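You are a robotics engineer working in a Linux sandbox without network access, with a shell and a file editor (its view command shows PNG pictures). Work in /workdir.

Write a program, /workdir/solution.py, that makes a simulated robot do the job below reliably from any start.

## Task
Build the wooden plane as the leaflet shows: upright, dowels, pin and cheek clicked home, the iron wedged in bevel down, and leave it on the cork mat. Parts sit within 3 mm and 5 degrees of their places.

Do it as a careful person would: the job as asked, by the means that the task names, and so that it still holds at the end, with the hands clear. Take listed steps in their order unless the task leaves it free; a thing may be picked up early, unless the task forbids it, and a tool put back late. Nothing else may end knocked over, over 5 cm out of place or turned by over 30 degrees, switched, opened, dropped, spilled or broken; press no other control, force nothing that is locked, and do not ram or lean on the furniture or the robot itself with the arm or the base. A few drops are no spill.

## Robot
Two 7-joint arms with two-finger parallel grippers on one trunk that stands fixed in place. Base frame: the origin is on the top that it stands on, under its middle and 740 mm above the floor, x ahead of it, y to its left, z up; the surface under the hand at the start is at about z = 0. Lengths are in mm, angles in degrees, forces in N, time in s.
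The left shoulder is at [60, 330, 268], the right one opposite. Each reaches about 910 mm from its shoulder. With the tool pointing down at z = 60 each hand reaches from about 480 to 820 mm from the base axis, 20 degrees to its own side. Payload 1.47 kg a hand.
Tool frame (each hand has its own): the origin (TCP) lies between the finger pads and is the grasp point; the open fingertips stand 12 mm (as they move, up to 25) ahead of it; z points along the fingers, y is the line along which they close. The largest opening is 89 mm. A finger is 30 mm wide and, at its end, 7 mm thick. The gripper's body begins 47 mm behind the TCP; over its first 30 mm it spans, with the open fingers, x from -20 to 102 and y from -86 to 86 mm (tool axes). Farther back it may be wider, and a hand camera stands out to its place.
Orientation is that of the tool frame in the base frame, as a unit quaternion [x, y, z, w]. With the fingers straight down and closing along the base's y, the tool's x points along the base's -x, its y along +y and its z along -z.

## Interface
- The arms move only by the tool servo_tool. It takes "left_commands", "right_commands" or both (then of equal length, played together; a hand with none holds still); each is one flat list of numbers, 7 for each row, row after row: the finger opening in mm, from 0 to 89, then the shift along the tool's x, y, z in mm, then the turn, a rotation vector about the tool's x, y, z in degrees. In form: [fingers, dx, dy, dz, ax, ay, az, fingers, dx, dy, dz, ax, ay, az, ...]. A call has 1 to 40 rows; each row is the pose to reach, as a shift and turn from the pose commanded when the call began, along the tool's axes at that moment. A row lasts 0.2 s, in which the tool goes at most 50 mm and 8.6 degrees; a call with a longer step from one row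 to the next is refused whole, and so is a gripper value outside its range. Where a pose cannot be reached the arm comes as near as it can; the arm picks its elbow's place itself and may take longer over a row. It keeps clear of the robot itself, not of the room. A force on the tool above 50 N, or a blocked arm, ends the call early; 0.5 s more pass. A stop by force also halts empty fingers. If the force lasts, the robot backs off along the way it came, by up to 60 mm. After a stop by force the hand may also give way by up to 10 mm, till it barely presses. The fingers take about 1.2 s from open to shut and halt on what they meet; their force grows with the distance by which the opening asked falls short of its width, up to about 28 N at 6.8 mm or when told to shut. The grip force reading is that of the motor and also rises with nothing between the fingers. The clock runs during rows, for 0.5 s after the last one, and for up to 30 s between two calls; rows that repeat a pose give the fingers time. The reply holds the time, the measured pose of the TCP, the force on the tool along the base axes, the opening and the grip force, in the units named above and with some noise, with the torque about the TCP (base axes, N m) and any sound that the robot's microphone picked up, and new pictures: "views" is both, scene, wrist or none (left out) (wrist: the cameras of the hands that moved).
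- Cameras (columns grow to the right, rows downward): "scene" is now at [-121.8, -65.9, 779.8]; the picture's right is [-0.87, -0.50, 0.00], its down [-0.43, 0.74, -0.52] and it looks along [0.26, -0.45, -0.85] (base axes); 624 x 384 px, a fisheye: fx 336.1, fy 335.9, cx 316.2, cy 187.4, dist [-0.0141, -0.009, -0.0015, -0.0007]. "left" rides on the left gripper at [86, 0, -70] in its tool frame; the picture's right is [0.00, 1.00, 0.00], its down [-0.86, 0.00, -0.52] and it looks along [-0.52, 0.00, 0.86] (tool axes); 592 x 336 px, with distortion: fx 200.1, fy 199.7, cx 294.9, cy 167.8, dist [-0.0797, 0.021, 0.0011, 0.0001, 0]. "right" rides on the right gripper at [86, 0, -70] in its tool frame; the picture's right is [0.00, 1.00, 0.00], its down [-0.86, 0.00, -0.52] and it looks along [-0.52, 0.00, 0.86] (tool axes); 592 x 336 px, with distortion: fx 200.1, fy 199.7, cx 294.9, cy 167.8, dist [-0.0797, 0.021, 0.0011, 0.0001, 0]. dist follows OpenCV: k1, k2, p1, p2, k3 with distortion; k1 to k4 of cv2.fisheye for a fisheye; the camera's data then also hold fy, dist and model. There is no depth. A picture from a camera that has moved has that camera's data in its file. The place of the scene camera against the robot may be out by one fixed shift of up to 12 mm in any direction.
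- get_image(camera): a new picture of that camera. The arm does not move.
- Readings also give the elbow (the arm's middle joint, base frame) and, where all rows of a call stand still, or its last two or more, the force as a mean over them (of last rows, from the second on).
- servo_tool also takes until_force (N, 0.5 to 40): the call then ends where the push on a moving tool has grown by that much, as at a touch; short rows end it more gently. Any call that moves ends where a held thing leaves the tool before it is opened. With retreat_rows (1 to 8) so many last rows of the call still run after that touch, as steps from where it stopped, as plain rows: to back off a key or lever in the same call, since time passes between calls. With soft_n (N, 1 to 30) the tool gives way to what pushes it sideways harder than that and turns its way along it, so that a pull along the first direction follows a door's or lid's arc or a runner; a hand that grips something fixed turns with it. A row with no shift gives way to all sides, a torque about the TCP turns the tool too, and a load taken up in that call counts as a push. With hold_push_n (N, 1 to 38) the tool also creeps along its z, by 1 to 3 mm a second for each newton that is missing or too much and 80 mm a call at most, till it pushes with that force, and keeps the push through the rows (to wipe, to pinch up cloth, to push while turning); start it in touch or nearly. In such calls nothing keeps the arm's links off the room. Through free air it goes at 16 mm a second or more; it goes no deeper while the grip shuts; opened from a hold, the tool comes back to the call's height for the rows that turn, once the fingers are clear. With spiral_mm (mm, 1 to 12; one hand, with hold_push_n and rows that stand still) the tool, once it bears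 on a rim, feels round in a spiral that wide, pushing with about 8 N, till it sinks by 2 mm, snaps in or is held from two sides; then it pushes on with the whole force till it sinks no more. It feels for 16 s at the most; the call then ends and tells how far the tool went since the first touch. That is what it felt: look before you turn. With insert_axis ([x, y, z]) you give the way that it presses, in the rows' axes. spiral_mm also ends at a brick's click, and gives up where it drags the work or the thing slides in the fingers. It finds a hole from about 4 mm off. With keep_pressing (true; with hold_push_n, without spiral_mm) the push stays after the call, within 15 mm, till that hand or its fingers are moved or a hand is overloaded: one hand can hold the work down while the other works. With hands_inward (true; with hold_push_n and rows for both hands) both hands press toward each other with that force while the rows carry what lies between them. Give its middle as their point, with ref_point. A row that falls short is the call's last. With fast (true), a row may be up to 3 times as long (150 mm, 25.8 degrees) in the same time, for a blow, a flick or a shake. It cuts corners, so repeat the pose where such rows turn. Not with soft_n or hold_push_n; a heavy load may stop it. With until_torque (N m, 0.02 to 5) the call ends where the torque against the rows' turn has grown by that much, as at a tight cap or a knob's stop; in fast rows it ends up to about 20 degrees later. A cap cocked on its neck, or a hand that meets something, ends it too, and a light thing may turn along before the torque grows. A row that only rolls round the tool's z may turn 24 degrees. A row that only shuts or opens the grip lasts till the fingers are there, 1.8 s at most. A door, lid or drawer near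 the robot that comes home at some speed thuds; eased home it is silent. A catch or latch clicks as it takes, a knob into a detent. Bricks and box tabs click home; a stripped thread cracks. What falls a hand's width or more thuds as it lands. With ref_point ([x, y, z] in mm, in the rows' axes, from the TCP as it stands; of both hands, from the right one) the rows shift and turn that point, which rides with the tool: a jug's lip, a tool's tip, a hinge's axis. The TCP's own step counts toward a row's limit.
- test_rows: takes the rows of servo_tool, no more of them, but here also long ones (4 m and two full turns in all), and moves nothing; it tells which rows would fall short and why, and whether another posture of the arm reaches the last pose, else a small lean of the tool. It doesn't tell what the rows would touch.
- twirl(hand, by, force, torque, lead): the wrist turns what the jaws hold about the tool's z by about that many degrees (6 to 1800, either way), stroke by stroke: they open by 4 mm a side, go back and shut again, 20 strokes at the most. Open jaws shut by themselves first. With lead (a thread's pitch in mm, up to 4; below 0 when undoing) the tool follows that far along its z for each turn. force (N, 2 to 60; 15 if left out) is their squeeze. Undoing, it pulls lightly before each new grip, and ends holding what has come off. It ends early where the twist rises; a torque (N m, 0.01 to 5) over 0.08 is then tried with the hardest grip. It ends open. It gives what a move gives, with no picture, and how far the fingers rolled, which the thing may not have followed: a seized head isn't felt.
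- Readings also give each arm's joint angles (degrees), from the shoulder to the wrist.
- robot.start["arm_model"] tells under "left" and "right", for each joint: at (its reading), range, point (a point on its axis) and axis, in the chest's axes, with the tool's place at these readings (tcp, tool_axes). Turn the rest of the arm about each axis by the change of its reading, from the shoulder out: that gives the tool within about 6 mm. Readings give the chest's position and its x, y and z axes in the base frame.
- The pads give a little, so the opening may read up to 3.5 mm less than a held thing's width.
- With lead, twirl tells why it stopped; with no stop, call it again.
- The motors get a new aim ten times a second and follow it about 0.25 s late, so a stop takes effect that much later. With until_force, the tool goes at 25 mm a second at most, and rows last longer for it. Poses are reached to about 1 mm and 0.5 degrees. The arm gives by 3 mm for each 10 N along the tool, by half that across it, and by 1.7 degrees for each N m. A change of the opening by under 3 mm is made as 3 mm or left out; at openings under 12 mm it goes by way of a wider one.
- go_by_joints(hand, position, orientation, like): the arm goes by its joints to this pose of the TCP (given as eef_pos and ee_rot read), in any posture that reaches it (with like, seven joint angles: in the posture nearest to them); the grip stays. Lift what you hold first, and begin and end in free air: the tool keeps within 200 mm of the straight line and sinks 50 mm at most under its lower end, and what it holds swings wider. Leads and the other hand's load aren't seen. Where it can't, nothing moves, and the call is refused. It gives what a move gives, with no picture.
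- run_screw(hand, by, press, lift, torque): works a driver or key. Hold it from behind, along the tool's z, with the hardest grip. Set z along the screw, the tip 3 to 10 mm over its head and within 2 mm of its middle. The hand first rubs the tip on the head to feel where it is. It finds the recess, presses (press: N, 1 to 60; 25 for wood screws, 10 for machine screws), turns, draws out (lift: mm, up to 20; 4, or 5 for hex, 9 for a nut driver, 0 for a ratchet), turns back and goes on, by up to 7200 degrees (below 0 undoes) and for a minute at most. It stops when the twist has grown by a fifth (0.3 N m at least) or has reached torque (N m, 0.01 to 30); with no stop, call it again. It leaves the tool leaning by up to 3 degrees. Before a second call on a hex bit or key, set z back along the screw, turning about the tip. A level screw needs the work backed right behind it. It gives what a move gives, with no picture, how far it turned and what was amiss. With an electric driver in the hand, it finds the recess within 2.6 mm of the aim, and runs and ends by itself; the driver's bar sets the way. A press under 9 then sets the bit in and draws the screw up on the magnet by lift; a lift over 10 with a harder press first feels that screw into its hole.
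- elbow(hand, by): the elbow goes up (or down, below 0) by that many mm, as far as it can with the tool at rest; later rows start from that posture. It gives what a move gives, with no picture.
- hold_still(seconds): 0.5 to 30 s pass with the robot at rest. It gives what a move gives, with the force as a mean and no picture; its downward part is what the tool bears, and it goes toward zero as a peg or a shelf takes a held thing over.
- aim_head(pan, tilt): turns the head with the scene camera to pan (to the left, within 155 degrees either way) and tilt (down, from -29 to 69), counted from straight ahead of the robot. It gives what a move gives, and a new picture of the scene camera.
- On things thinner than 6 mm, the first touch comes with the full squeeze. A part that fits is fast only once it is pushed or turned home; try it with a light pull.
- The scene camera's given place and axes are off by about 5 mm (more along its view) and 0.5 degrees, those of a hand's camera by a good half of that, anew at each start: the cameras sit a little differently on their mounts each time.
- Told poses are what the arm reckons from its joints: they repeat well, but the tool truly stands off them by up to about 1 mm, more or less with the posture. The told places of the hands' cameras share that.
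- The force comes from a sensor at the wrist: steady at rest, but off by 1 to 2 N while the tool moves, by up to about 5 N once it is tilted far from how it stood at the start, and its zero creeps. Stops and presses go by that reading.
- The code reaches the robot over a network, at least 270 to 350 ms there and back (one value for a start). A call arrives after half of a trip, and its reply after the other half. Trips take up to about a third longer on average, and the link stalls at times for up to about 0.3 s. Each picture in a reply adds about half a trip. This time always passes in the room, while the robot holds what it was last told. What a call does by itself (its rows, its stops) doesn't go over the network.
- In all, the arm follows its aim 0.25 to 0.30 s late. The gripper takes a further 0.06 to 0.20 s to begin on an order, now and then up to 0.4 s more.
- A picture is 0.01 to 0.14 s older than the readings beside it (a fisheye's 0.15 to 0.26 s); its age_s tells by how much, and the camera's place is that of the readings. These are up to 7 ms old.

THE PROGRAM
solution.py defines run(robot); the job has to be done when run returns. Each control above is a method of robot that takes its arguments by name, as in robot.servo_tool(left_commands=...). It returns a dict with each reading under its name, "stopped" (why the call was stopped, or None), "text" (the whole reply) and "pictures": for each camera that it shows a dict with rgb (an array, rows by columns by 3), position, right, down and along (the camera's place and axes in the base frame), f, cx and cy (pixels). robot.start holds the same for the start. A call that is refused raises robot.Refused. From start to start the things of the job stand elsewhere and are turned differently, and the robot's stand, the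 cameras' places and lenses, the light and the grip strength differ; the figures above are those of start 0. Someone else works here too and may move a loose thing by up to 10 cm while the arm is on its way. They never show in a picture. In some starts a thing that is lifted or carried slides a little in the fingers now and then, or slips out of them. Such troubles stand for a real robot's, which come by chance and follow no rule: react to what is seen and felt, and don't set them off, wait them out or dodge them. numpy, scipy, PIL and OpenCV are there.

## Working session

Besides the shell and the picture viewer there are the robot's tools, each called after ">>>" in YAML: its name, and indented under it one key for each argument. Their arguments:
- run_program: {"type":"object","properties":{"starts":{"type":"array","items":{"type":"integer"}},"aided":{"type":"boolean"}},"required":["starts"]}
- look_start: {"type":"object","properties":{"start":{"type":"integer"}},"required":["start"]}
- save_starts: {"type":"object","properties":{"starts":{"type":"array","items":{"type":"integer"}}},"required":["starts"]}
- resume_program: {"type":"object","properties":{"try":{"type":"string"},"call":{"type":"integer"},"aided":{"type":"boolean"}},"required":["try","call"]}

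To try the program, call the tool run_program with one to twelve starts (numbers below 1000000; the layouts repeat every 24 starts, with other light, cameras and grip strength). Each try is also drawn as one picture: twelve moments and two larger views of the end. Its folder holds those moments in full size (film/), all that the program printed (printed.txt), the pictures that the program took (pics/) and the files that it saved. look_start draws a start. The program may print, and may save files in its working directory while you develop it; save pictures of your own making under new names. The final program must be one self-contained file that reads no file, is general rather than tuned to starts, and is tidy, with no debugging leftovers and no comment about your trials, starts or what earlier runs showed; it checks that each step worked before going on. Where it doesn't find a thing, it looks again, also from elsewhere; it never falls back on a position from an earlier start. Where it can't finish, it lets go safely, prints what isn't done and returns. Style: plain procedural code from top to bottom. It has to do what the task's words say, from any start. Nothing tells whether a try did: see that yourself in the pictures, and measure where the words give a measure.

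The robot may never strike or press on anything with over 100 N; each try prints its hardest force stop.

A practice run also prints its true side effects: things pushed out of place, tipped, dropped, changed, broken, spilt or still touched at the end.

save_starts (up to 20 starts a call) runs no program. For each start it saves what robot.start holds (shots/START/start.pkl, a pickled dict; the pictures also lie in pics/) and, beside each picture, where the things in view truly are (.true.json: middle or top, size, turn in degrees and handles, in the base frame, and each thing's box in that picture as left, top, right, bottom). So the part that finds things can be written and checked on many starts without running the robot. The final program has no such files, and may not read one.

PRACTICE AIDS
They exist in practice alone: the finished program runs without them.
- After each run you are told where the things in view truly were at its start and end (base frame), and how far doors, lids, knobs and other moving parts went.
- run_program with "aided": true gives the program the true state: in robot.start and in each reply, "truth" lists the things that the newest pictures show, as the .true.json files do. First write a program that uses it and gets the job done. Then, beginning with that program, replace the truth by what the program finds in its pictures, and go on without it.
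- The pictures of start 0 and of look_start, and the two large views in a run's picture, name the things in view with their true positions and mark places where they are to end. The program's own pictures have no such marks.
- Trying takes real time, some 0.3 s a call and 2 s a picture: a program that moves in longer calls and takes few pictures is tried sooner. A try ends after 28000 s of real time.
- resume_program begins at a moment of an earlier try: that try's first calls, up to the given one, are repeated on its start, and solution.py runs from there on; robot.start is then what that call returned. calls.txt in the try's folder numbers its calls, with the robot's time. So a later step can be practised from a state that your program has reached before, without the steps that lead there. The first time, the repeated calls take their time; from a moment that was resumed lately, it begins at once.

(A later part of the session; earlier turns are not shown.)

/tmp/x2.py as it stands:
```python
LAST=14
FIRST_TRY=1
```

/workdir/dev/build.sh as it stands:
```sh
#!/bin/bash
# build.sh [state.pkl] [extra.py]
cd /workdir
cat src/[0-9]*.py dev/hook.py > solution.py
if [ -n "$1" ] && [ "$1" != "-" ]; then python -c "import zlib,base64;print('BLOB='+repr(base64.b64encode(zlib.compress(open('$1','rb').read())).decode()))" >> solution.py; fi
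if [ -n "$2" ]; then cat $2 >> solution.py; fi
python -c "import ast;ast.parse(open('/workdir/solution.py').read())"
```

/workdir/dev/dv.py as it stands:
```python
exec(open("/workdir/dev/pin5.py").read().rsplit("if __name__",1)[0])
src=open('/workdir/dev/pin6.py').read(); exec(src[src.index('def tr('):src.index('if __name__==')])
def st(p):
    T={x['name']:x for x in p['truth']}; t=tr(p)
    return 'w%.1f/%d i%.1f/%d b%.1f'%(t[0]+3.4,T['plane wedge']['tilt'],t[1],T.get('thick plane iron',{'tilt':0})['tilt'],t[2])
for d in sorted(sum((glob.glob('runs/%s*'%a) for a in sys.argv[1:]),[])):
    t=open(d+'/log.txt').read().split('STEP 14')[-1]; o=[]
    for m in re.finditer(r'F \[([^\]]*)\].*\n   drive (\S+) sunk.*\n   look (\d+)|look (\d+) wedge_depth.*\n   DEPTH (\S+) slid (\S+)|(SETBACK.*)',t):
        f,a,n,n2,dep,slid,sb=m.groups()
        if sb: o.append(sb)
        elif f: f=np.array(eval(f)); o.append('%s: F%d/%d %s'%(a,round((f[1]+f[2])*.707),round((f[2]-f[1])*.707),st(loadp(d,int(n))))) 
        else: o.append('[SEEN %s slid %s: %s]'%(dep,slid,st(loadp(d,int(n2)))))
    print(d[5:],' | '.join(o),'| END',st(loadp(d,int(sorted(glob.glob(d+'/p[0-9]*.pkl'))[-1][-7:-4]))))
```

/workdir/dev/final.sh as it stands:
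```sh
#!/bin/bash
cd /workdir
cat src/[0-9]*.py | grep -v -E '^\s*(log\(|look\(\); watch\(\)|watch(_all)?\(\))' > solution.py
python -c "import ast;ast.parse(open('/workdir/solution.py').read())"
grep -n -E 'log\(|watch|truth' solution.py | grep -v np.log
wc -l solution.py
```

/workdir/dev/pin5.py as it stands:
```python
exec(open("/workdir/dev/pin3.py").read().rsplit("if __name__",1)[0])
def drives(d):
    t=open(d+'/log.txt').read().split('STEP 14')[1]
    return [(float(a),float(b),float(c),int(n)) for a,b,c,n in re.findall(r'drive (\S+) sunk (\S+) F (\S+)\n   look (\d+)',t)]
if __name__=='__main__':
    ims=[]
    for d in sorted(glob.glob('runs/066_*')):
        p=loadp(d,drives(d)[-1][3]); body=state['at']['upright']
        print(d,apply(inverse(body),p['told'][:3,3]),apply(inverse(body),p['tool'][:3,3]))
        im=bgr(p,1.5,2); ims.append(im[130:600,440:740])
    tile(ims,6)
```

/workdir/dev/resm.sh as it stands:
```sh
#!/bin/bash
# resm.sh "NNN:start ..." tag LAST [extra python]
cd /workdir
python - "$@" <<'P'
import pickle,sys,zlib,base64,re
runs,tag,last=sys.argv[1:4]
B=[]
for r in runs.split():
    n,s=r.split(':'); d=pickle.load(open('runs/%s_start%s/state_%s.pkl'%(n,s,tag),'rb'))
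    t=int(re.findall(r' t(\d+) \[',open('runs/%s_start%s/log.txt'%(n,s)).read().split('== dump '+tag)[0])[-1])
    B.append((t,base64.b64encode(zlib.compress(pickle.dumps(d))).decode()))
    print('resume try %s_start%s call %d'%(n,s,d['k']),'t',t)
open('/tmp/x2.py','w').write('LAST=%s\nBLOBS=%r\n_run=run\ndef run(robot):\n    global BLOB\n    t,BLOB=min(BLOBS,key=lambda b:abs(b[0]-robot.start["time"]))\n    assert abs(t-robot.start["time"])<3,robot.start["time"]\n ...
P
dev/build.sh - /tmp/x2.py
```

>>> resume_program:
  try: "076_start262"
  call: 60
  aided: true

```text
start 262: the program ran to its end; ended at 579 s after 168 calls; force stops 0; side effects: none; picture: runs/078_start262/film.png
truly, at the start (base frame, mm): cork mat top [165.0, -330.0, 4.0], turned -90.0 degrees; cherry plane cheek middle [187.0, -323.0, 9.0], turned -98.0 degrees; heel block middle [150.0, -118.0, 20.0], turned -75.0 degrees; toe block middle [20.0, -103.0, 20.0], turned -91.0 degrees; thick plane iron middle [231.0, -547.0, 18.0], turned -92.0 degrees; plane wedge middle [161.0, -545.0, 21.0], turned -92.0 degrees; plane dowel middle [258.0, -44.0, 36.0], turned -90.0 degrees; brass cross pin middle [258.0, -112.0, 36.0], turned -90.0 degrees; walnut plane cheek middle [41.0, -612.0, 5.0], turned -85.0 degrees; wooden plane leaflet middle [451.0, -292.0, 133.0], turned -96.0 degrees; dowel block middle [258.0, -112.0, 12.0], turned -90.0 degrees; raised panel middle [225.0, 108.0, 9.0], turned -90.0 degrees; ribbed rest middle [196.0, -546.0, 8.0], turned -92.0 degrees; raised panel middle [225.0, 200.0, 9.0], turned -90.0 degrees
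truly, at the end (base frame, mm): cork mat top [165.0, -330.0, 4.0], turned -90.0 degrees; cherry plane cheek middle [260.0, -333.0, 9.0], turned -90.0 degrees; heel block middle [150.0, -118.0, 20.0], turned -75.0 degrees; toe block middle [20.0, -103.0, 20.0], turned -91.0 degrees; thick plane iron middle [231.0, -547.0, 18.0], turned -92.0 degrees; plane wedge middle [161.0, -545.0, 21.0], turned -92.0 degrees; plane dowel middle [258.0, -44.0, 36.0], turned -90.0 degrees; plane dowel middle [258.0, -78.0, 36.0], turned -90.0 degrees; plane dowel middle [259.0, -146.0, 36.0], turned -90.0 degrees; plane dowel middle [264.0, -409.0, 35.0], turned -160.0 degrees; brass cross pin middle [258.0, -112.0, 36.0], turned -90.0 degrees; walnut plane cheek middle [41.0, -612.0, 5.0], turned -85.0 degrees; wooden plane leaflet middle [452.0, -292.0, 133.0], turned -96.0 degrees; dowel block middle [258.0, -112.0, 12.0], turned -90.0 degrees; ribbed rest middle [196.0, -546.0, 8.0], turned -92.0 degrees; panelled door leaflet middle [479.0, 420.0, 133.0], turned -90.0 degrees
```

```bash
cd /workdir && grep -E "====|rod |costs|grasp|TOUCH" runs/078_start262/log.txt | cut -c1-220 | head -40; dev/resm.sh "067:234 067:227" 13 14 '
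_dw=drive_wedge
_cnt=[0]
def drive_wedge(bed,depth,goal,grip):
    _cnt[0]+=1
    return _dw(bed,depth,goal+1.3,grip)
'
```

```text
   costs [0.]
   costs [1.87 0.73]
   costs [0.]
      rod [ 341.51 -363.31    5.04] [-0.1  -0.99 -0.03] 0.96
   costs []
   costs []
   costs [0.]
112 move<grasp<pick_up  t282 [332.3, -362.3, 75.4] F [0.2, -0.4, -0.6] w 68.8 q -19 -22 14 166 9 35 172  
113 feel<grasp<pick_up {'until_force': 8} t287 [332.0, -362.1, 20.2] F [0.4, -0.3, -0.4] w 68.8 q -21 -8 16 168 6 19 174  
114 set_fingers<grasp<pick_up  t290 [332.9, -361.9, 22.4] F [-1.0, -0.1, 5.4] w 54.7 q -21 -8 16 168 7 19 174  
115 move<pick_up<stand_rod  t292 [333.3, -362.0, 106.4] F [0.1, 0.1, -0.8] w 54.7 q -19 -28 14 164 9 43 171  
   costs []
   costs [  6.39  30.24   5.49  46.71  29.6  128.8   85.45  66.75  40.52  41.    65.   147.07]
119 move<set_down<stand_rod  t298 [268.1, -344.2, 54.1] F [0.1, 0.0, -0.3] w 54.7 q -19 -37 26 179 24 37 161  
120 feel<set_down<stand_rod {'until_force': 3} t301 [268.7, -344.3, 35.9] F [0.2, 0.2, 0.3] w 54.7 q -18 -30 26 180 24 29 162 TOUCH 
121 release<set_down<stand_rod  t303 [268.8, -344.4, 35.9] F [0.3, -0.1, 0.4] w 54.7 q -18 -30 26 180 24 29 162  
123 release<set_down<stand_rod  t307 [268.8, -343.8, 131.2] F [0.4, -0.4, -0.5] w 70.7 q -20 -55 20 173 18 61 162  
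124 move<set_down<stand_rod  t308 [268.8, -343.9, 132.1] F [0.4, -0.2, -0.8] w 70.7 q -21 -55 21 172 18 61 161  
      rod [ 278.38 -343.3    17.89] [ 0. -1.  0.] 0.98
   costs [0.13 0.43 1.55 2.35 1.34 1.93 3.82 4.42]
134 move<grasp<pick_up  t337 [279.0, -367.8, 96.0] F [0.1, -0.9, -0.7] w 22.0 q 19 -46 -53 169 -21 53 82  
135 feel<grasp<pick_up {'until_force': 8} t342 [279.2, -367.5, 41.7] F [-0.4, 0.0, 4.5] w 22.3 q 27 -32 -65 171 -21 37 77  
136 set_fingers<grasp<pick_up  t344 [280.0, -368.2, 41.6] F [0.2, -1.0, 3.3] w 7.6 q 27 -32 -65 171 -21 37 77  
137 move<pick_up<stand_rod  t347 [279.0, -368.5, 126.5] F [1.0, -0.4, -0.6] w 7.6 q 17 -51 -48 166 -19 61 84  
   costs [  3.58   6.2    3.85  13.43  95.99    inf 154.13  18.07   7.94   9.29  33.47  96.97 231.72 311.75 294.69 162.35  51.32   7.62  11.63   9.11  19.97 129.65    inf 143.4   21.95  11.8   14.19  12.03
141 move<set_down<stand_rod  t358 [272.3, -259.0, 85.5] F [0.8, 0.2, -0.2] w 7.6 q 33 19 21 139 -36 91 171  
142 feel<set_down<stand_rod {'until_force': 3} t360 [272.5, -258.7, 79.6] F [0.8, 0.4, 1.3] w 7.6 q 33 20 21 139 -37 90 172 TOUCH 
143 release<set_down<stand_rod  t361 [272.5, -258.7, 79.6] F [1.0, 0.4, 0.3] w 7.6 q 33 20 21 139 -37 90 172  
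145 release<set_down<stand_rod  t366 [272.7, -231.3, 155.8] F [1.3, 0.4, 0.1] w 23.6 q 34 10 23 135 -32 101 164  
146 move<set_down<stand_rod  t367 [272.7, -231.2, 156.5] F [1.0, 0.6, -0.1] w 23.6 q 34 10 23 135 -32 101 164  
      rod [ 273.26 -282.36   44.04] [-0.04 -0.01  1.  ] 1.27
   costs [ 3.21  2.77  1.05  1.29  5.78 14.19 43.12 40.63 13.08  6.48  3.4   3.76]
154 travel<hover_over<reach_rod  t395 [293.2, -273.9, 158.9] F [0.8, -0.4, -0.5] w 88.7 q 25 -40 0 162 -14 63 117  
155 travel<hover_over<reach_rod  t398 [273.9, -282.3, 138.0] F [0.8, -0.5, -0.1] w 88.7 q 16 -35 4 162 -7 64 144  
157 move<grasp<fit_rod  t400 [274.0, -282.3, 118.1] F [0.4, -0.2, 0.0] w 24.5 q 17 -32 3 164 -8 60 145  
158 feel<grasp<fit_rod {'until_force': 8} t406 [273.9, -282.3, 63.1] F [0.7, -0.5, 0.2] w 24.5 q 15 -22 4 168 -10 46 148  
159 set_fingers<grasp<fit_rod  t408 [273.9, -282.3, 63.1] F [0.6, -0.5, 0.3] w 7.9 q 15 -22 4 168 -10 46 148  
160 move<fit_rod  t410 [273.6, -282.3, 141.1] F [1.1, -0.2, 0.1] w 7.9 q 18 -36 3 162 -8 65 144  
   costs [0.]
==== SETBACK the part slipped out of the fingers
resume try 067_start234 call 361 t 725
resume try 067_start227 call 346 t 686
```

>>> resume_program:
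  try: "067_start234"
  call: 361
  aided: true

```text
start 234: the program ran to its end; ended at 862 s after 65 calls; force stops 0; side effects: none; picture: runs/079_start234/film.png
truly, at the start (base frame, mm): cork mat top [165.0, -330.0, 4.0], turned -90.0 degrees; cherry plane cheek middle [217.0, -320.0, 9.0], turned -86.0 degrees; heel block middle [145.0, -77.0, 20.0], turned -97.0 degrees; toe block middle [4.0, -153.0, 20.0], turned -106.0 degrees; thick plane iron middle [266.0, -576.0, 18.0], turned -67.0 degrees; plane wedge middle [202.0, -604.0, 21.0], turned -67.0 degrees; plane dowel middle [238.0, -40.0, 36.0], turned -83.0 degrees; plane dowel middle [242.0, -74.0, 36.0], turned -83.0 degrees; plane dowel middle [250.0, -141.0, 36.0], turned -83.0 degrees; plane dowel middle [255.0, -175.0, 36.0], turned -83.0 degrees; brass cross pin middle [246.0, -107.0, 36.0], turned -83.0 degrees; walnut plane cheek middle [64.0, -616.0, 5.0], turned -72.0 degrees; wooden plane leaflet middle [476.0, -197.0, 133.0], turned -87.0 degrees; dowel block middle [246.0, -107.0, 12.0], turned -83.0 degrees; ribbed rest middle [234.0, -590.0, 8.0], turned -67.0 degrees; raised panel middle [225.0, 108.0, 9.0], turned -90.0 degrees
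truly, at the end (base frame, mm): cork mat top [165.0, -330.0, 4.0], turned -90.0 degrees; cherry plane cheek middle [280.0, -334.0, 30.0], turned -90.0 degrees; heel block middle [255.0, -297.0, 30.0], turned -90.0 degrees; toe block middle [255.0, -396.0, 30.0], turned -90.0 degrees; thick plane iron middle [255.0, -315.0, 46.0], turned -90.0 degrees; plane wedge middle [254.0, -320.0, 52.0], turned -90.0 degrees; brass cross pin middle [254.0, -341.0, 39.0], turned -90.0 degrees; walnut plane cheek middle [231.0, -335.0, 30.0], turned -90.0 degrees; wooden plane leaflet middle [476.0, -197.0, 133.0], turned -87.0 degrees; dowel block middle [244.0, -108.0, 12.0], turned -83.0 degrees; ribbed rest middle [234.0, -590.0, 8.0], turned -67.0 degrees; panelled door leaflet middle [479.0, 420.0, 133.0], turned -90.0 degrees; raised panel middle [225.0, 200.0, 9.0], turned -90.0 degrees; raised panel middle [225.0, 108.0, 9.0], turned -90.0 degrees
```

>>> resume_program:
  try: "067_start227"
  call: 346
  aided: true

```text
start 227: the program ran to its end; ended at 782 s after 43 calls; force stops 0; side effects: none; picture: runs/080_start227/film.png
truly, at the start (base frame, mm): cork mat top [165.0, -330.0, 4.0], turned -90.0 degrees; cherry plane cheek middle [186.0, -331.0, 9.0], turned -88.0 degrees; heel block middle [166.0, -93.0, 20.0], turned -108.0 degrees; toe block middle [74.0, -80.0, 20.0], turned -77.0 degrees; thick plane iron middle [261.0, -550.0, 18.0], turned -87.0 degrees; plane wedge middle [191.0, -554.0, 21.0], turned -87.0 degrees; plane dowel middle [305.0, -45.0, 36.0], turned -94.0 degrees; plane dowel middle [303.0, -79.0, 36.0], turned -94.0 degrees; plane dowel middle [298.0, -147.0, 36.0], turned -94.0 degrees; plane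 dowel middle [296.0, -181.0, 36.0], turned -94.0 degrees; brass cross pin middle [301.0, -113.0, 36.0], turned -94.0 degrees; walnut plane cheek middle [57.0, -589.0, 5.0], turned -71.0 degrees; ribbed rest middle [226.0, -552.0, 8.0], turned -87.0 degrees; dowel block middle [301.0, -113.0, 12.0], turned -94.0 degrees; wooden plane leaflet middle [475.0, -302.0, 133.0], turned -98.0 degrees; raised panel middle [225.0, 108.0, 9.0], turned -90.0 degrees
truly, at the end (base frame, mm): cork mat top [165.0, -330.0, 4.0], turned -90.0 degrees; cherry plane cheek middle [276.0, -333.0, 30.0], turned -90.0 degrees; heel block middle [251.0, -295.0, 30.0], turned -90.0 degrees; toe block middle [252.0, -394.0, 30.0], turned -90.0 degrees; thick plane iron middle [250.0, -313.0, 46.0], turned -90.0 degrees; plane wedge middle [251.0, -319.0, 51.0], turned -90.0 degrees; brass cross pin middle [250.0, -340.0, 39.0], turned -90.0 degrees; walnut plane cheek middle [227.0, -333.0, 30.0], turned -90.0 degrees; wooden plane leaflet middle [475.0, -302.0, 133.0], turned -98.0 degrees; dowel block middle [299.0, -113.0, 12.0], turned -93.0 degrees; ribbed rest middle [226.0, -552.0, 8.0], turned -87.0 degrees; panelled door leaflet middle [479.0, 420.0, 133.0], turned -90.0 degrees; raised panel middle [225.0, 200.0, 9.0], turned -90.0 degrees; raised panel middle [225.0, 108.0, 9.0], turned -90.0 degrees
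```

```bash
cd /workdir && python dev/dv.py 079 080; sed -n '/160 move<fit_rod/,$p' runs/078_start262/log.txt | grep -E "====|rod \[|TOUCH|slip|left the|^16[0-9]" | cut -c1-250 | head -30
```

```text
079_start234 [SEEN -2.9 slid -2.7: w-2.4/49 i3.0/43 b0.0] | 1.9: F-1/1 w1.8/50 i0.9/45 b0.0 | [SEEN 0.9 slid 2.4: w1.8/50 i0.9/45 b0.0] | 1.3: F0/1 w0.4/50 i0.2/45 b0.0 | [SEEN 1.0 slid 0.6: w1.1/50 i0.9/45 b0.0] | 0.6: F0/0 w0.7/51 i-0.1/45 b0.0 | [SEEN 0.7 slid 0.9: w0.7/50 i1.3/44 b0.0] | END w0.7/50 i1.3/44 b0.0
080_start227 [SEEN -5.1 slid -0.5: w-3.1/49 i3.0/43 b0.0] | 1.9: F1/3 w1.8/50 i0.9/44 b0.0 | [SEEN 0.5 slid 2.4: w1.8/50 i0.9/44 b0.0] | END w1.8/50 i0.9/44 b0.0
160 move<fit_rod  t410 [273.6, -282.3, 141.1] F [1.1, -0.2, 0.1] w 7.9 q 18 -36 3 162 -8 65 144  
161 test right hand would fall short: row 1 (row 1: the arm would meet the robot's body; short by 20.0 mm and 21.0 degrees; another posture of the arm reaches the last pose)
162 travel<hover_over<search  t419 [274.1, -377.7, 137.4] F [0.7, -0.7, -0.5] w 0.0 q 33 -70 -48 168 -45 76 -15 stopped in row 37 : the held thing left the tool; the commanded pose is now the measured one 
==== SETBACK the part slipped out of the fingers
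164 release<clear_hand  t421 [274.0, -377.7, 137.4] F [0.6, -0.8, -0.1] w 0.0 q 33 -70 -48 168 -45 76 -15  
165 set_fingers<release<clear_hand  t423 [274.0, -377.7, 137.3] F [0.5, -0.7, -0.2] w 16.0 q 33 -70 -48 168 -45 76 -15  
166 release<clear_hand  t424 [273.7, -377.5, 150.3] F [0.2, -0.5, -0.4] w 16.0 q 33 -70 -45 167 -42 78 -15  
168 travel<hover_over<search  t429 [265.2, -406.8, 136.8] F [0.4, -1.0, -0.3] w 88.7 q 35 -86 -64 161 -50 89 -71  
      rod [ 327.88 -352.68    4.66] [-0.76 -0.65  0.02] 0.98
182 feel<grasp<pick_up {'until_force': 8} t471 [314.7, -364.7, 29.2] F [0.6, -1.1, -0.1] w 21.6 q 25 -22 -48 180 12 5 104 TOUCH 
189 feel<set_down<stand_rod {'until_force': 3} t489 [272.9, -259.3, 77.6] F [0.7, 0.0, 0.2] w 7.6 q 22 21 31 139 -39 92 175 TOUCH 
      rod [ 272.83 -283.33   44.61] [-0.04 -0.02  1.  ] 1.31
212 feel<fit_rod {'until_force': 3} t547 [273.6, -406.7, 62.8] F [0.1, -1.5, 0.2] w 7.9 q 33 -74 -80 165 -62 72 -74 TOUCH 
219 feel<fit_rod {'until_force': 24} t559 [264.0, -408.9, 57.0] F [0.1, -1.2, 0.4] w 7.9 q 30 -74 -81 166 -63 72 -76 TOUCH {'heard': 'snap'}
==== DONE
```

```bash
cd /workdir && bash dev/final.sh; md5sum solution.py; awk 'length>120' solution.py | wc -l; rm -rf src_v10; cp -r src src_v10; cp solution.py src_v10/solution_final.txt; python -m pyflakes solution.py 2>&1 | head; diff src_v9/solution_final.txt solution.py
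```

```text
1697 solution.py
42d4186ca2772caf168e7a7ca4fc849a  solution.py
0
python3.13: No module named pyflakes
1185c1185,1188
<     """Lifts a loose part by the first of the choices, as (width, tool poses), that the arm reaches; gives the grip."""
---
>     """Lifts a loose part by the first of the choices, as (width, tool poses), that the arm reaches; gives the grip.
> 
>     Tool poses that keep the hand off the leaflet and the mast come before all others.
>     """
1187c1190,1192
<     for target, (width, tools) in itertools.product(targets, choices):
---
>     roomy = [(width, [tool for tool in tools if room_at(apply(tool, hand_corners(width + 14))).min() > -6])
>              for width, tools in choices]
>     for target, (width, tools) in itertools.product(targets, roomy + choices):
1589,1590c1594,1595
< def drive_wedge(bed, depth, grip):
<     """Grips the wedge where it rests in the throat, and takes it to its place under the pin.
---
> def drive_wedge(bed, depth, goal, grip):
>     """Grips the wedge where it rests in the throat, and takes it from this depth to the goal.
1599,1600c1604,1605
<     rocked = [raised(tilted(along, 45, 0.45), -1) @ grip for along in np.linspace(depth, 0.6, 10)]
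<     follow(between(state["aim"], rocked[0], 1.5, 1.5) + rocked + [bed @ shift(0.6, 0, 0) @ grip], 2, until_force=12)
---
>     rocked = [raised(tilted(along, 45, 0.45), -1) @ grip for along in np.linspace(depth, goal, 10)]
>     follow(between(state["aim"], rocked[0], 1.5, 1.5) + rocked + [bed @ shift(goal, 0, 0) @ grip], 2, until_force=12)
1607a1613
>     goal = 0.6
1609c1615
<         drive_wedge(bed, depth, grip)
---
>         drive_wedge(bed, depth, goal, grip)
1612a1619
>         goal = np.clip(goal - 0.7 * depth, -1.2, 2)
1657c1664
<     for state["tries"] in range(8):
---
>     for state["tries"] in range(12):
```

>>> run_program:
  starts: [264,265,266,267,268,269,270,271,272,273,274,275]

```text
start 264: the program ran to its end; ended at 772 s after 392 calls; force stops 0; side effects: none; picture: runs/081_start264/film.png
truly, at the start (base frame, mm): cork mat top [165.0, -330.0, 4.0], turned -90.0 degrees; cherry plane cheek middle [193.0, -329.0, 9.0], turned -100.0 degrees; heel block middle [172.0, -112.0, 20.0], turned -115.0 degrees; toe block middle [80.0, -119.0, 20.0], turned -89.0 degrees; thick plane iron middle [243.0, -558.0, 18.0], turned -104.0 degrees; plane wedge middle [175.0, -542.0, 21.0], turned -104.0 degrees; plane dowel middle [280.0, -76.0, 36.0], turned -89.0 degrees; plane dowel middle [281.0, -144.0, 36.0], turned -89.0 degrees; plane dowel middle [281.0, -178.0, 36.0], turned -89.0 degrees; brass cross pin middle [280.0, -110.0, 36.0], turned -89.0 degrees; walnut plane cheek middle [22.0, -527.0, 5.0], turned -72.0 degrees; ribbed rest middle [209.0, -550.0, 8.0], turned -104.0 degrees; dowel block middle [280.0, -110.0, 12.0], turned -89.0 degrees; wooden plane leaflet middle [440.0, -332.0, 133.0], turned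 -97.0 degrees; raised panel middle [225.0, 108.0, 9.0], turned -90.0 degrees
truly, at the end (base frame, mm): cork mat top [165.0, -330.0, 4.0], turned -90.0 degrees; cherry plane cheek middle [276.0, -336.0, 30.0], turned -91.0 degrees; heel block middle [252.0, -298.0, 30.0], turned -91.0 degrees; toe block middle [251.0, -397.0, 30.0], turned -91.0 degrees; thick plane iron middle [251.0, -316.0, 46.0], turned -90.0 degrees; plane wedge middle [251.0, -322.0, 51.0], turned -91.0 degrees; brass cross pin middle [250.0, -342.0, 39.0], turned -90.0 degrees; walnut plane cheek middle [227.0, -335.0, 30.0], turned -91.0 degrees; wooden plane leaflet middle [440.0, -332.0, 133.0], turned -97.0 degrees; dowel block middle [279.0, -110.0, 12.0], turned -89.0 degrees; ribbed rest middle [209.0, -550.0, 8.0], turned -104.0 degrees; panelled door leaflet middle [479.0, 420.0, 133.0], turned -90.0 degrees; raised panel middle [225.0, 200.0, 9.0], turned -90.0 degrees; raised panel middle [225.0, 108.0, 9.0], turned -90.0 degrees
Could not lay out the cherry cheek: the fingers did not close on the part.
Could not put on the walnut cheek: the part slipped out of the fingers.
The plane is built.

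start 265: the program ran to its end; ended at 922 s after 443 calls; force stops 0; side effects: none; picture: runs/081_start265/film.png
truly, at the start (base frame, mm): cork mat top [165.0, -330.0, 4.0], turned -90.0 degrees; cherry plane cheek middle [222.0, -339.0, 9.0], turned -90.0 degrees; heel block middle [200.0, -125.0, 20.0], turned -85.0 degrees; toe block middle [5.0, -156.0, 20.0], turned -73.0 degrees; thick plane iron middle [313.0, -581.0, 18.0], turned -104.0 degrees; plane wedge middle [245.0, -564.0, 21.0], turned -104.0 degrees; plane dowel middle [273.0, -31.0, 36.0], turned -86.0 degrees; plane dowel middle [276.0, -65.0, 36.0], turned -86.0 degrees; plane dowel middle [281.0, -133.0, 36.0], turned -86.0 degrees; plane dowel middle [283.0, -167.0, 36.0], turned -86.0 degrees; brass cross pin middle [278.0, -99.0, 36.0], turned -86.0 degrees; walnut plane cheek middle [113.0, -615.0, 5.0], turned -87.0 degrees; wooden plane leaflet middle [455.0, -259.0, 133.0], turned -100.0 degrees; dowel block middle [278.0, -99.0, 12.0], turned -86.0 degrees; ribbed rest middle [279.0, -573.0, 8.0], turned -104.0 degrees; raised panel middle [225.0, 108.0, 9.0], turned -90.0 degrees
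truly, at the end (base frame, mm): cork mat top [165.0, -330.0, 4.0], turned -90.0 degrees; cherry plane cheek middle [277.0, -333.0, 30.0], turned -91.0 degrees; heel block middle [253.0, -295.0, 30.0], turned -91.0 degrees; toe block middle [252.0, -394.0, 30.0], turned -91.0 degrees; thick plane iron middle [253.0, -313.0, 46.0], turned -91.0 degrees; plane wedge middle [253.0, -318.0, 52.0], turned -91.0 degrees; brass cross pin middle [251.0, -339.0, 39.0], turned -90.0 degrees; walnut plane cheek middle [228.0, -332.0, 30.0], turned -91.0 degrees; wooden plane leaflet middle [455.0, -259.0, 133.0], turned -100.0 degrees; dowel block middle [278.0, -99.0, 12.0], turned -86.0 degrees; ribbed rest middle [279.0, -573.0, 8.0], turned -104.0 degrees; panelled door leaflet middle [479.0, 420.0, 133.0], turned -90.0 degrees; raised panel middle [225.0, 200.0, 9.0], turned -90.0 degrees; raised panel middle [225.0, 108.0, 9.0], turned -90.0 degrees
Could not fit the toe block: the part slipped out of the fingers.
Could not fit the toe block: the fingers did not close on the part.
The plane is built.

start 266: the program ran to its end; ended at 943 s after 434 calls; force stops 0; side effects: none; picture: runs/081_start266/film.png
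truly, at the start (base frame, mm): cork mat top [165.0, -330.0, 4.0], turned -90.0 degrees; cherry plane cheek middle [210.0, -329.0, 9.0], turned -94.0 degrees; heel block middle [191.0, -115.0, 20.0], turned -82.0 degrees; toe block middle [53.0, -147.0, 20.0], turned -92.0 degrees; thick plane iron middle [255.0, -586.0, 18.0], turned -90.0 degrees; plane wedge middle [185.0, -586.0, 21.0], turned -90.0 degrees; plane dowel middle [275.0, -127.0, 36.0], turned -97.0 degrees; plane dowel middle [270.0, -160.0, 36.0], turned -97.0 degrees; brass cross pin middle [279.0, -93.0, 36.0], turned -97.0 degrees; walnut plane cheek middle [73.0, -600.0, 5.0], turned -80.0 degrees; dowel block middle [279.0, -93.0, 12.0], turned -97.0 degrees; wooden plane leaflet middle [508.0, -321.0, 133.0], turned -94.0 degrees; raised panel middle [225.0, 108.0, 9.0], turned -90.0 degrees; ribbed rest middle [220.0, -586.0, 8.0], turned -90.0 degrees; raised panel middle [225.0, 200.0, 9.0], turned -90.0 degrees
truly, at the end (base frame, mm): cork mat top [165.0, -330.0, 4.0], turned -90.0 degrees; cherry plane cheek middle [278.0, -335.0, 30.0], turned -90.0 degrees; heel block middle [253.0, -297.0, 30.0], turned -90.0 degrees; toe block middle [254.0, -396.0, 30.0], turned -90.0 degrees; thick plane iron middle [252.0, -315.0, 46.0], turned -90.0 degrees; plane wedge middle [253.0, -321.0, 51.0], turned -89.0 degrees; brass cross pin middle [252.0, -342.0, 39.0], turned -90.0 degrees; walnut plane cheek middle [229.0, -335.0, 30.0], turned -90.0 degrees; wooden plane leaflet middle [508.0, -321.0, 133.0], turned -94.0 degrees; dowel block middle [280.0, -93.0, 12.0], turned -97.0 degrees; ribbed rest middle [220.0, -586.0, 8.0], turned -90.0 degrees; panelled door leaflet middle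 [479.0, 420.0, 133.0], turned -90.0 degrees; raised panel middle [225.0, 200.0, 9.0], turned -90.0 degrees; raised panel middle [225.0, 108.0, 9.0], turned -90.0 degrees
Could not fit the toe block: the part slipped out of the fingers.
The plane is built.

start 267: the program ran to its end; ended at 806 s after 389 calls; force stops 0; side effects: none; picture: runs/081_start267/film.png
truly, at the start (base frame, mm): cork mat top [165.0, -330.0, 4.0], turned -90.0 degrees; cherry plane cheek middle [184.0, -338.0, 9.0], turned -82.0 degrees; heel block middle [149.0, -89.0, 20.0], turned -97.0 degrees; toe block middle [37.0, -136.0, 20.0], turned -85.0 degrees; thick plane iron middle [263.0, -568.0, 18.0], turned -116.0 degrees; plane wedge middle [200.0, -537.0, 21.0], turned -116.0 degrees; plane dowel middle [330.0, -11.0, 36.0], turned -104.0 degrees; plane dowel middle [322.0, -44.0, 36.0], turned -104.0 degrees; plane dowel middle [305.0, -110.0, 36.0], turned -104.0 degrees; plane dowel middle [297.0, -143.0, 36.0], turned -104.0 degrees; brass cross pin middle [313.0, -77.0, 36.0], turned -104.0 degrees; walnut plane cheek middle [62.0, -617.0, 5.0], turned -71.0 degrees; ribbed rest middle [232.0, -552.0, 8.0], turned -116.0 degrees; dowel block middle [313.0, -77.0, 12.0], turned -104.0 degrees; raised panel middle [225.0, 108.0, 9.0], turned -90.0 degrees; raised panel middle [225.0, 200.0, 9.0], turned -90.0 degrees
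truly, at the end (base frame, mm): cork mat top [165.0, -330.0, 4.0], turned -90.0 degrees; cherry plane cheek middle [277.0, -334.0, 30.0], turned -90.0 degrees; heel block middle [253.0, -296.0, 30.0], turned -91.0 degrees; toe block middle [252.0, -395.0, 30.0], turned -91.0 degrees; thick plane iron middle [253.0, -314.0, 46.0], turned -90.0 degrees; plane wedge middle [253.0, -319.0, 51.0], turned -90.0 degrees; plane dowel middle [252.0, -262.0, 28.0], turned -91.0 degrees; plane dowel middle [251.0, -308.0, 20.0], turned -91.0 degrees; plane dowel middle [251.0, -388.0, 18.0], turned -90.0 degrees; plane dowel middle [251.0, -410.0, 34.0], turned -90.0 degrees; brass cross pin middle [251.0, -340.0, 39.0], turned -90.0 degrees; walnut plane cheek middle [228.0, -333.0, 30.0], turned -90.0 degrees; wooden plane leaflet middle [499.0, -374.0, 133.0], turned -94.0 degrees; ribbed rest middle [231.0, -552.0, 8.0], turned -116.0 degrees; dowel block middle [313.0, -77.0, 12.0], turned -104.0 degrees; panelled door leaflet middle [479.0, 420.0, 133.0], turned -90.0 degrees
The plane is built.

start 268: the program ran to its end; ended at 829 s after 393 calls; force stops 0; side effects: none; picture: runs/081_start268/film.png
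truly, at the start (base frame, mm): cork mat top [165.0, -330.0, 4.0], turned -90.0 degrees; cherry plane cheek middle [223.0, -336.0, 9.0], turned -91.0 degrees; heel block middle [142.0, -94.0, 20.0], turned -83.0 degrees; toe block middle [56.0, -136.0, 20.0], turned -64.0 degrees; plane dowel middle [289.0, -50.0, 36.0], turned -67.0 degrees; plane dowel middle [302.0, -81.0, 36.0], turned -67.0 degrees; plane dowel middle [329.0, -144.0, 36.0], turned -67.0 degrees; plane dowel middle [342.0, -175.0, 36.0], turned -67.0 degrees; brass cross pin middle [316.0, -112.0, 36.0], turned -67.0 degrees; walnut plane cheek middle [0.0, -573.0, 5.0], turned -94.0 degrees; wooden plane leaflet middle [454.0, -451.0, 133.0], turned -77.0 degrees; dowel block middle [316.0, -112.0, 12.0], turned -67.0 degrees; raised panel middle [225.0, 108.0, 9.0], turned -90.0 degrees; ribbed rest middle [213.0, -577.0, 8.0], turned -72.0 degrees; raised panel middle [225.0, 200.0, 9.0], turned -90.0 degrees; turned door knob middle [65.0, 86.0, 32.0], turned -90.0 degrees
truly, at the end (base frame, mm): cork mat top [165.0, -330.0, 4.0], turned -90.0 degrees; cherry plane cheek middle [278.0, -336.0, 30.0], turned -90.0 degrees; heel block middle [254.0, -297.0, 30.0], turned -90.0 degrees; toe block middle [253.0, -397.0, 30.0], turned -90.0 degrees; thick plane iron middle [254.0, -316.0, 46.0], turned -90.0 degrees; plane wedge middle [255.0, -321.0, 51.0], turned -91.0 degrees; plane dowel middle [253.0, -263.0, 28.0], turned -90.0 degrees; plane dowel middle [252.0, -309.0, 20.0], turned -90.0 degrees; plane dowel middle [252.0, -389.0, 18.0], turned -90.0 degrees; plane dowel middle [252.0, -411.0, 34.0], turned -90.0 degrees; brass cross pin middle [252.0, -342.0, 39.0], turned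 -90.0 degrees; walnut plane cheek middle [229.0, -335.0, 30.0], turned -90.0 degrees; wooden plane leaflet middle [454.0, -451.0, 133.0], turned -77.0 degrees; dowel block middle [317.0, -112.0, 12.0], turned -67.0 degrees; ribbed rest middle [212.0, -578.0, 8.0], turned -72.0 degrees; panelled door leaflet middle [479.0, 420.0, 133.0], turned -90.0 degrees
The plane is built.

start 269: the program ran to its end; ended at 802 s after 377 calls; force stops 0; side effects: none; picture: runs/081_start269/film.png
truly, at the start (base frame, mm): cork mat top [165.0, -330.0, 4.0], turned -90.0 degrees; cherry plane cheek middle [186.0, -332.0, 9.0], turned -89.0 degrees; heel block middle [151.0, -114.0, 20.0], turned -91.0 degrees; toe block middle [45.0, -136.0, 20.0], turned -76.0 degrees; thick plane iron middle [239.0, -528.0, 18.0], turned -76.0 degrees; plane wedge middle [171.0, -545.0, 21.0], turned -76.0 degrees; plane dowel middle [224.0, -14.0, 36.0], turned -83.0 degrees; plane dowel middle [232.0, -82.0, 36.0], turned -83.0 degrees; plane dowel middle [236.0, -116.0, 36.0], turned -83.0 degrees; brass cross pin middle [228.0, -48.0, 36.0], turned -83.0 degrees; walnut plane cheek middle [35.0, -552.0, 5.0], turned -66.0 degrees; ribbed rest middle [205.0, -537.0, 8.0], turned -76.0 degrees; dowel block middle [228.0, -48.0, 12.0], turned -83.0 degrees; raised panel middle [225.0, 108.0, 9.0], turned -90.0 degrees; wooden plane leaflet middle [468.0, -403.0, 133.0], turned -102.0 degrees
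truly, at the end (base frame, mm): cork mat top [165.0, -330.0, 4.0], turned -90.0 degrees; cherry plane cheek middle [277.0, -336.0, 30.0], turned -90.0 degrees; heel block middle [252.0, -298.0, 30.0], turned -90.0 degrees; toe block middle [253.0, -397.0, 30.0], turned -90.0 degrees; thick plane iron middle [252.0, -316.0, 46.0], turned -90.0 degrees; plane wedge middle [253.0, -322.0, 51.0], turned -90.0 degrees; brass cross pin middle [251.0, -343.0, 39.0], turned -90.0 degrees; walnut plane cheek middle [228.0, -336.0, 30.0], turned -90.0 degrees; wooden plane leaflet middle [468.0, -403.0, 133.0], turned -102.0 degrees; ribbed rest middle [207.0, -536.0, 8.0], turned -76.0 degrees; dowel block middle [228.0, -49.0, 12.0], turned -84.0 degrees; panelled door leaflet middle [479.0, 420.0, 133.0], turned -90.0 degrees; raised panel middle [225.0, 200.0, 9.0], turned -90.0 degrees; raised panel middle [225.0, 108.0, 9.0], turned -90.0 degrees
The plane is built.

start 270: the program ran to its end; ended at 720 s after 364 calls; force stops 0; side effects: none; picture: runs/081_start270/film.png
truly, at the start (base frame, mm): cork mat top [165.0, -330.0, 4.0], turned -90.0 degrees; cherry plane cheek middle [208.0, -334.0, 9.0], turned -92.0 degrees; heel block middle [161.0, -96.0, 20.0], turned -88.0 degrees; toe block middle [14.0, -115.0, 20.0], turned -85.0 degrees; thick plane iron middle [263.0, -583.0, 18.0], turned -99.0 degrees; plane wedge middle [194.0, -572.0, 21.0], turned -99.0 degrees; plane dowel middle [231.0, -36.0, 36.0], turned -77.0 degrees; plane dowel middle [239.0, -69.0, 36.0], turned -77.0 degrees; plane dowel middle [254.0, -135.0, 36.0], turned -77.0 degrees; plane dowel middle [261.0, -168.0, 36.0], turned -77.0 degrees; brass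 cross pin middle [246.0, -102.0, 36.0], turned -77.0 degrees; walnut plane cheek middle [33.0, -604.0, 5.0], turned -91.0 degrees; ribbed rest middle [229.0, -578.0, 8.0], turned -99.0 degrees; dowel block middle [246.0, -102.0, 12.0], turned -77.0 degrees; raised panel middle [225.0, 108.0, 9.0], turned -90.0 degrees; wooden plane leaflet middle [438.0, -376.0, 133.0], turned -96.0 degrees
truly, at the end (base frame, mm): cork mat top [165.0, -330.0, 4.0], turned -90.0 degrees; cherry plane cheek middle [277.0, -335.0, 30.0], turned -90.0 degrees; heel block middle [253.0, -297.0, 30.0], turned -90.0 degrees; toe block middle [253.0, -396.0, 30.0], turned -90.0 degrees; thick plane iron middle [253.0, -315.0, 46.0], turned -90.0 degrees; plane wedge middle [254.0, -320.0, 51.0], turned -90.0 degrees; brass cross pin middle [251.0, -341.0, 39.0], turned -90.0 degrees; walnut plane cheek middle [228.0, -335.0, 30.0], turned -90.0 degrees; wooden plane leaflet middle [438.0, -376.0, 133.0], turned -96.0 degrees; dowel block middle [246.0, -102.0, 12.0], turned -77.0 degrees; ribbed rest middle [229.0, -578.0, 8.0], turned -99.0 degrees; panelled door leaflet middle [479.0, 420.0, 133.0], turned -90.0 degrees; raised panel middle [225.0, 200.0, 9.0], turned -90.0 degrees; raised panel middle [225.0, 108.0, 9.0], turned -90.0 degrees
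The plane is built.

start 271: the program ran to its end; ended at 866 s after 411 calls; force stops 0; side effects: none; picture: runs/081_start271/film.png
truly, at the start (base frame, mm): cork mat top [165.0, -330.0, 4.0], turned -90.0 degrees; cherry plane cheek middle [224.0, -335.0, 9.0], turned -79.0 degrees; heel block middle [175.0, -120.0, 20.0], turned -105.0 degrees; toe block middle [63.0, -88.0, 20.0], turned -94.0 degrees; thick plane iron middle [277.0, -597.0, 18.0], turned -109.0 degrees; plane wedge middle [211.0, -575.0, 21.0], turned -109.0 degrees; plane dowel middle [270.0, -77.0, 36.0], turned -92.0 degrees; plane dowel middle [268.0, -145.0, 36.0], turned -92.0 degrees; plane dowel middle [267.0, -179.0, 36.0], turned -92.0 degrees; brass cross pin middle [269.0, -111.0, 36.0], turned -92.0 degrees; walnut plane cheek middle [54.0, -595.0, 5.0], turned -99.0 degrees; wooden plane leaflet middle [451.0, -280.0, 133.0], turned -83.0 degrees; ribbed rest middle [244.0, -586.0, 8.0], turned -109.0 degrees; dowel block middle [269.0, -111.0, 12.0], turned -92.0 degrees; raised panel middle [225.0, 108.0, 9.0], turned -90.0 degrees; raised panel middle [225.0, 200.0, 9.0], turned -90.0 degrees
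truly, at the end (base frame, mm): cork mat top [165.0, -330.0, 4.0], turned -90.0 degrees; cherry plane cheek middle [276.0, -332.0, 30.0], turned -90.0 degrees; heel block middle [251.0, -295.0, 30.0], turned -90.0 degrees; toe block middle [252.0, -394.0, 30.0], turned -90.0 degrees; thick plane iron middle [251.0, -313.0, 46.0], turned -90.0 degrees; plane wedge middle [251.0, -318.0, 51.0], turned -89.0 degrees; brass cross pin middle [250.0, -339.0, 39.0], turned -90.0 degrees; walnut plane cheek middle [227.0, -333.0, 30.0], turned -90.0 degrees; wooden plane leaflet middle [451.0, -280.0, 133.0], turned -83.0 degrees; dowel block middle [273.0, -112.0, 12.0], turned -92.0 degrees; ribbed rest middle [244.0, -586.0, 8.0], turned -109.0 degrees; panelled door leaflet middle [479.0, 420.0, 133.0], turned -90.0 degrees; raised panel middle [225.0, 200.0, 9.0], turned -90.0 degrees; raised panel middle [225.0, 108.0, 9.0], turned -90.0 degrees
The plane is built.

start 272: the program ran to its end; ended at 735 s after 358 calls; force stops 0; side effects: none; picture: runs/081_start272/film.png
truly, at the start (base frame, mm): cork mat top [165.0, -330.0, 4.0], turned -90.0 degrees; cherry plane cheek middle [193.0, -333.0, 9.0], turned -82.0 degrees; heel block middle [184.0, -85.0, 20.0], turned -95.0 degrees; toe block middle [108.0, -130.0, 20.0], turned -85.0 degrees; thick plane iron middle [286.0, -522.0, 18.0], turned -90.0 degrees; plane wedge middle [216.0, -522.0, 21.0], turned -90.0 degrees; plane dowel middle [283.0, -51.0, 36.0], turned -97.0 degrees; plane dowel middle [279.0, -85.0, 36.0], turned -97.0 degrees; plane dowel middle [271.0, -152.0, 36.0], turned -97.0 degrees; plane dowel middle [267.0, -186.0, 36.0], turned -97.0 degrees;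 brass cross pin middle [275.0, -118.0, 36.0], turned -97.0 degrees; walnut plane cheek middle [98.0, -580.0, 5.0], turned -83.0 degrees; ribbed rest middle [251.0, -522.0, 8.0], turned -90.0 degrees; dowel block middle [275.0, -118.0, 12.0], turned -97.0 degrees; wooden plane leaflet middle [496.0, -277.0, 133.0], turned -86.0 degrees; raised panel middle [225.0, 108.0, 9.0], turned -90.0 degrees
truly, at the end (base frame, mm): cork mat top [165.0, -330.0, 4.0], turned -90.0 degrees; cherry plane cheek middle [277.0, -334.0, 30.0], turned -89.0 degrees; heel block middle [252.0, -296.0, 30.0], turned -89.0 degrees; toe block middle [253.0, -395.0, 30.0], turned -89.0 degrees; thick plane iron middle [252.0, -315.0, 46.0], turned -89.0 degrees; plane wedge middle [252.0, -319.0, 52.0], turned -88.0 degrees; plane dowel middle [250.0, -262.0, 28.0], turned -89.0 degrees; plane dowel middle [251.0, -308.0, 20.0], turned -89.0 degrees; plane dowel middle [252.0, -388.0, 18.0], turned -89.0 degrees; plane dowel middle [252.0, -410.0, 34.0], turned 91.0 degrees; brass cross pin middle [251.0, -341.0, 39.0], turned -89.0 degrees; walnut plane cheek middle [228.0, -334.0, 30.0], turned -89.0 degrees; wooden plane leaflet middle [496.0, -277.0, 133.0], turned -86.0 degrees; ribbed rest middle [252.0, -522.0, 8.0], turned -90.0 degrees; dowel block middle [274.0, -119.0, 12.0], turned -97.0 degrees; panelled door leaflet middle [479.0, 420.0, 133.0], turned -90.0 degrees
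The plane is built.

start 273: the program ran to its end; ended at 809 s after 381 calls; force stops 0; side effects: none; picture: runs/081_start273/film.png
truly, at the start (base frame, mm): cork mat top [165.0, -330.0, 4.0], turned -90.0 degrees; cherry plane cheek middle [168.0, -338.0, 9.0], turned -98.0 degrees; heel block middle [171.0, -124.0, 20.0], turned -88.0 degrees; toe block middle [45.0, -143.0, 20.0], turned -98.0 degrees; thick plane iron middle [234.0, -553.0, 18.0], turned -94.0 degrees; plane wedge middle [164.0, -548.0, 21.0], turned -94.0 degrees; plane dowel middle [303.0, -40.0, 36.0], turned -105.0 degrees; plane dowel middle [294.0, -73.0, 36.0], turned -105.0 degrees; plane dowel middle [277.0, -139.0, 36.0], turned -105.0 degrees; plane dowel middle [268.0, -172.0, 36.0], turned -105.0 degrees; brass cross pin middle [285.0, -106.0, 36.0], turned -105.0 degrees; walnut plane cheek middle [24.0, -581.0, 5.0], turned -75.0 degrees; dowel block middle [285.0, -106.0, 12.0], turned -105.0 degrees; ribbed rest middle [199.0, -550.0, 8.0], turned -94.0 degrees; raised panel middle [225.0, 108.0, 9.0], turned -90.0 degrees; wooden plane leaflet middle [464.0, -370.0, 133.0], turned -96.0 degrees
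truly, at the end (base frame, mm): cork mat top [165.0, -330.0, 4.0], turned -90.0 degrees; cherry plane cheek middle [278.0, -334.0, 30.0], turned -90.0 degrees; heel block middle [253.0, -296.0, 30.0], turned -90.0 degrees; toe block middle [253.0, -395.0, 30.0], turned -90.0 degrees; thick plane iron middle [254.0, -314.0, 46.0], turned -90.0 degrees; plane wedge middle [254.0, -320.0, 52.0], turned -90.0 degrees; brass cross pin middle [252.0, -341.0, 39.0], turned -90.0 degrees; walnut plane cheek middle [229.0, -334.0, 30.0], turned -90.0 degrees; wooden plane leaflet middle [464.0, -370.0, 133.0], turned -96.0 degrees; dowel block middle [289.0, -106.0, 12.0], turned -104.0 degrees; ribbed rest middle [196.0, -550.0, 8.0], turned -93.0 degrees; panelled door leaflet middle [479.0, 420.0, 133.0], turned -90.0 degrees; raised panel middle [225.0, 200.0, 9.0], turned -90.0 degrees; raised panel middle [225.0, 108.0, 9.0], turned -90.0 degrees
Could not lay out the cherry cheek: the hand was kept from a pose.
The plane is built.

start 274: the program ran to its end; ended at 995 s after 479 calls; force stops 0; side effects: none; picture: runs/081_start274/film.png
truly, at the start (base frame, mm): cork mat top [165.0, -330.0, 4.0], turned -90.0 degrees; cherry plane cheek middle [182.0, -325.0, 9.0], turned -104.0 degrees; heel block middle [180.0, -80.0, 20.0], turned -77.0 degrees; toe block middle [28.0, -119.0, 20.0], turned -86.0 degrees; thick plane iron middle [331.0, -570.0, 18.0], turned -104.0 degrees; plane wedge middle [263.0, -554.0, 21.0], turned -104.0 degrees; plane dowel middle [282.0, -40.0, 36.0], turned -88.0 degrees; plane dowel middle [283.0, -74.0, 36.0], turned -88.0 degrees; plane dowel middle [286.0, -142.0, 36.0], turned -88.0 degrees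; plane dowel middle [287.0, -176.0, 36.0], turned -88.0 degrees; brass cross pin middle [285.0, -108.0, 36.0], turned -88.0 degrees; walnut plane cheek middle [8.0, -569.0, 5.0], turned -78.0 degrees; wooden plane leaflet middle [465.0, -246.0, 133.0], turned -98.0 degrees; dowel block middle [285.0, -108.0, 12.0], turned -88.0 degrees; ribbed rest middle [297.0, -562.0, 8.0], turned -104.0 degrees; raised panel middle [225.0, 108.0, 9.0], turned -90.0 degrees
truly, at the end (base frame, mm): cork mat top [165.0, -330.0, 4.0], turned -90.0 degrees; cherry plane cheek middle [280.0, -333.0, 30.0], turned -91.0 degrees; heel block middle [255.0, -295.0, 30.0], turned -91.0 degrees; toe block middle [254.0, -394.0, 30.0], turned -91.0 degrees; thick plane iron middle [256.0, -313.0, 46.0], turned -91.0 degrees; plane wedge middle [256.0, -319.0, 52.0], turned -90.0 degrees; brass cross pin middle [253.0, -340.0, 39.0], turned -90.0 degrees; walnut plane cheek middle [230.0, -333.0, 30.0], turned -91.0 degrees; wooden plane leaflet middle [465.0, -246.0, 133.0], turned -98.0 degrees; dowel block middle [286.0, -108.0, 12.0], turned -88.0 degrees; ribbed rest middle [297.0, -562.0, 8.0], turned -104.0 degrees; panelled door leaflet middle [479.0, 420.0, 133.0], turned -90.0 degrees; raised panel middle [225.0, 200.0, 9.0], turned -90.0 degrees; raised panel middle [225.0, 108.0, 9.0], turned -90.0 degrees
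Could not fit the toe block: the part slipped out of the fingers.
The plane is built.

start 275: the program ran to its end; ended at 713 s after 348 calls; force stops 0; side effects: none; picture: runs/081_start275/film.png
truly, at the start (base frame, mm): cork mat top [165.0, -330.0, 4.0], turned -90.0 degrees; cherry plane cheek middle [186.0, -331.0, 9.0], turned -88.0 degrees; heel block middle [166.0, -93.0, 20.0], turned -108.0 degrees; toe block middle [74.0, -80.0, 20.0], turned -77.0 degrees; thick plane iron middle [261.0, -550.0, 18.0], turned -87.0 degrees; plane wedge middle [191.0, -554.0, 21.0], turned -87.0 degrees; plane dowel middle [305.0, -45.0, 36.0], turned -94.0 degrees; plane dowel middle [303.0, -79.0, 36.0], turned -94.0 degrees; plane dowel middle [298.0, -147.0, 36.0], turned -94.0 degrees; plane dowel middle [296.0, -181.0, 36.0], turned -94.0 degrees; brass cross pin middle [301.0, -113.0, 36.0], turned -94.0 degrees; walnut plane cheek middle [57.0, -589.0, 5.0], turned -71.0 degrees; wooden plane leaflet middle [475.0, -302.0, 133.0], turned -98.0 degrees; ribbed rest middle [226.0, -552.0, 8.0], turned -87.0 degrees; dowel block middle [301.0, -113.0, 12.0], turned -94.0 degrees; raised panel middle [225.0, 108.0, 9.0], turned -90.0 degrees
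truly, at the end (base frame, mm): cork mat top [165.0, -330.0, 4.0], turned -90.0 degrees; cherry plane cheek middle [277.0, -330.0, 30.0], turned -90.0 degrees; heel block middle [252.0, -292.0, 30.0], turned -90.0 degrees; toe block middle [252.0, -391.0, 30.0], turned -90.0 degrees; thick plane iron middle [252.0, -311.0, 46.0], turned -90.0 degrees; plane wedge middle [252.0, -315.0, 52.0], turned -91.0 degrees; brass cross pin middle [251.0, -337.0, 39.0], turned -90.0 degrees; walnut plane cheek middle [227.0, -330.0, 30.0], turned -90.0 degrees; wooden plane leaflet middle [475.0, -302.0, 133.0], turned -98.0 degrees; dowel block middle [302.0, -113.0, 12.0], turned -95.0 degrees; ribbed rest middle [226.0, -552.0, 8.0], turned -87.0 degrees; panelled door leaflet middle [479.0, 420.0, 133.0], turned -90.0 degrees; raised panel middle [225.0, 200.0, 9.0], turned -90.0 degrees; raised panel middle [225.0, 108.0, 9.0], turned -90.0 degrees
The plane is built.
```

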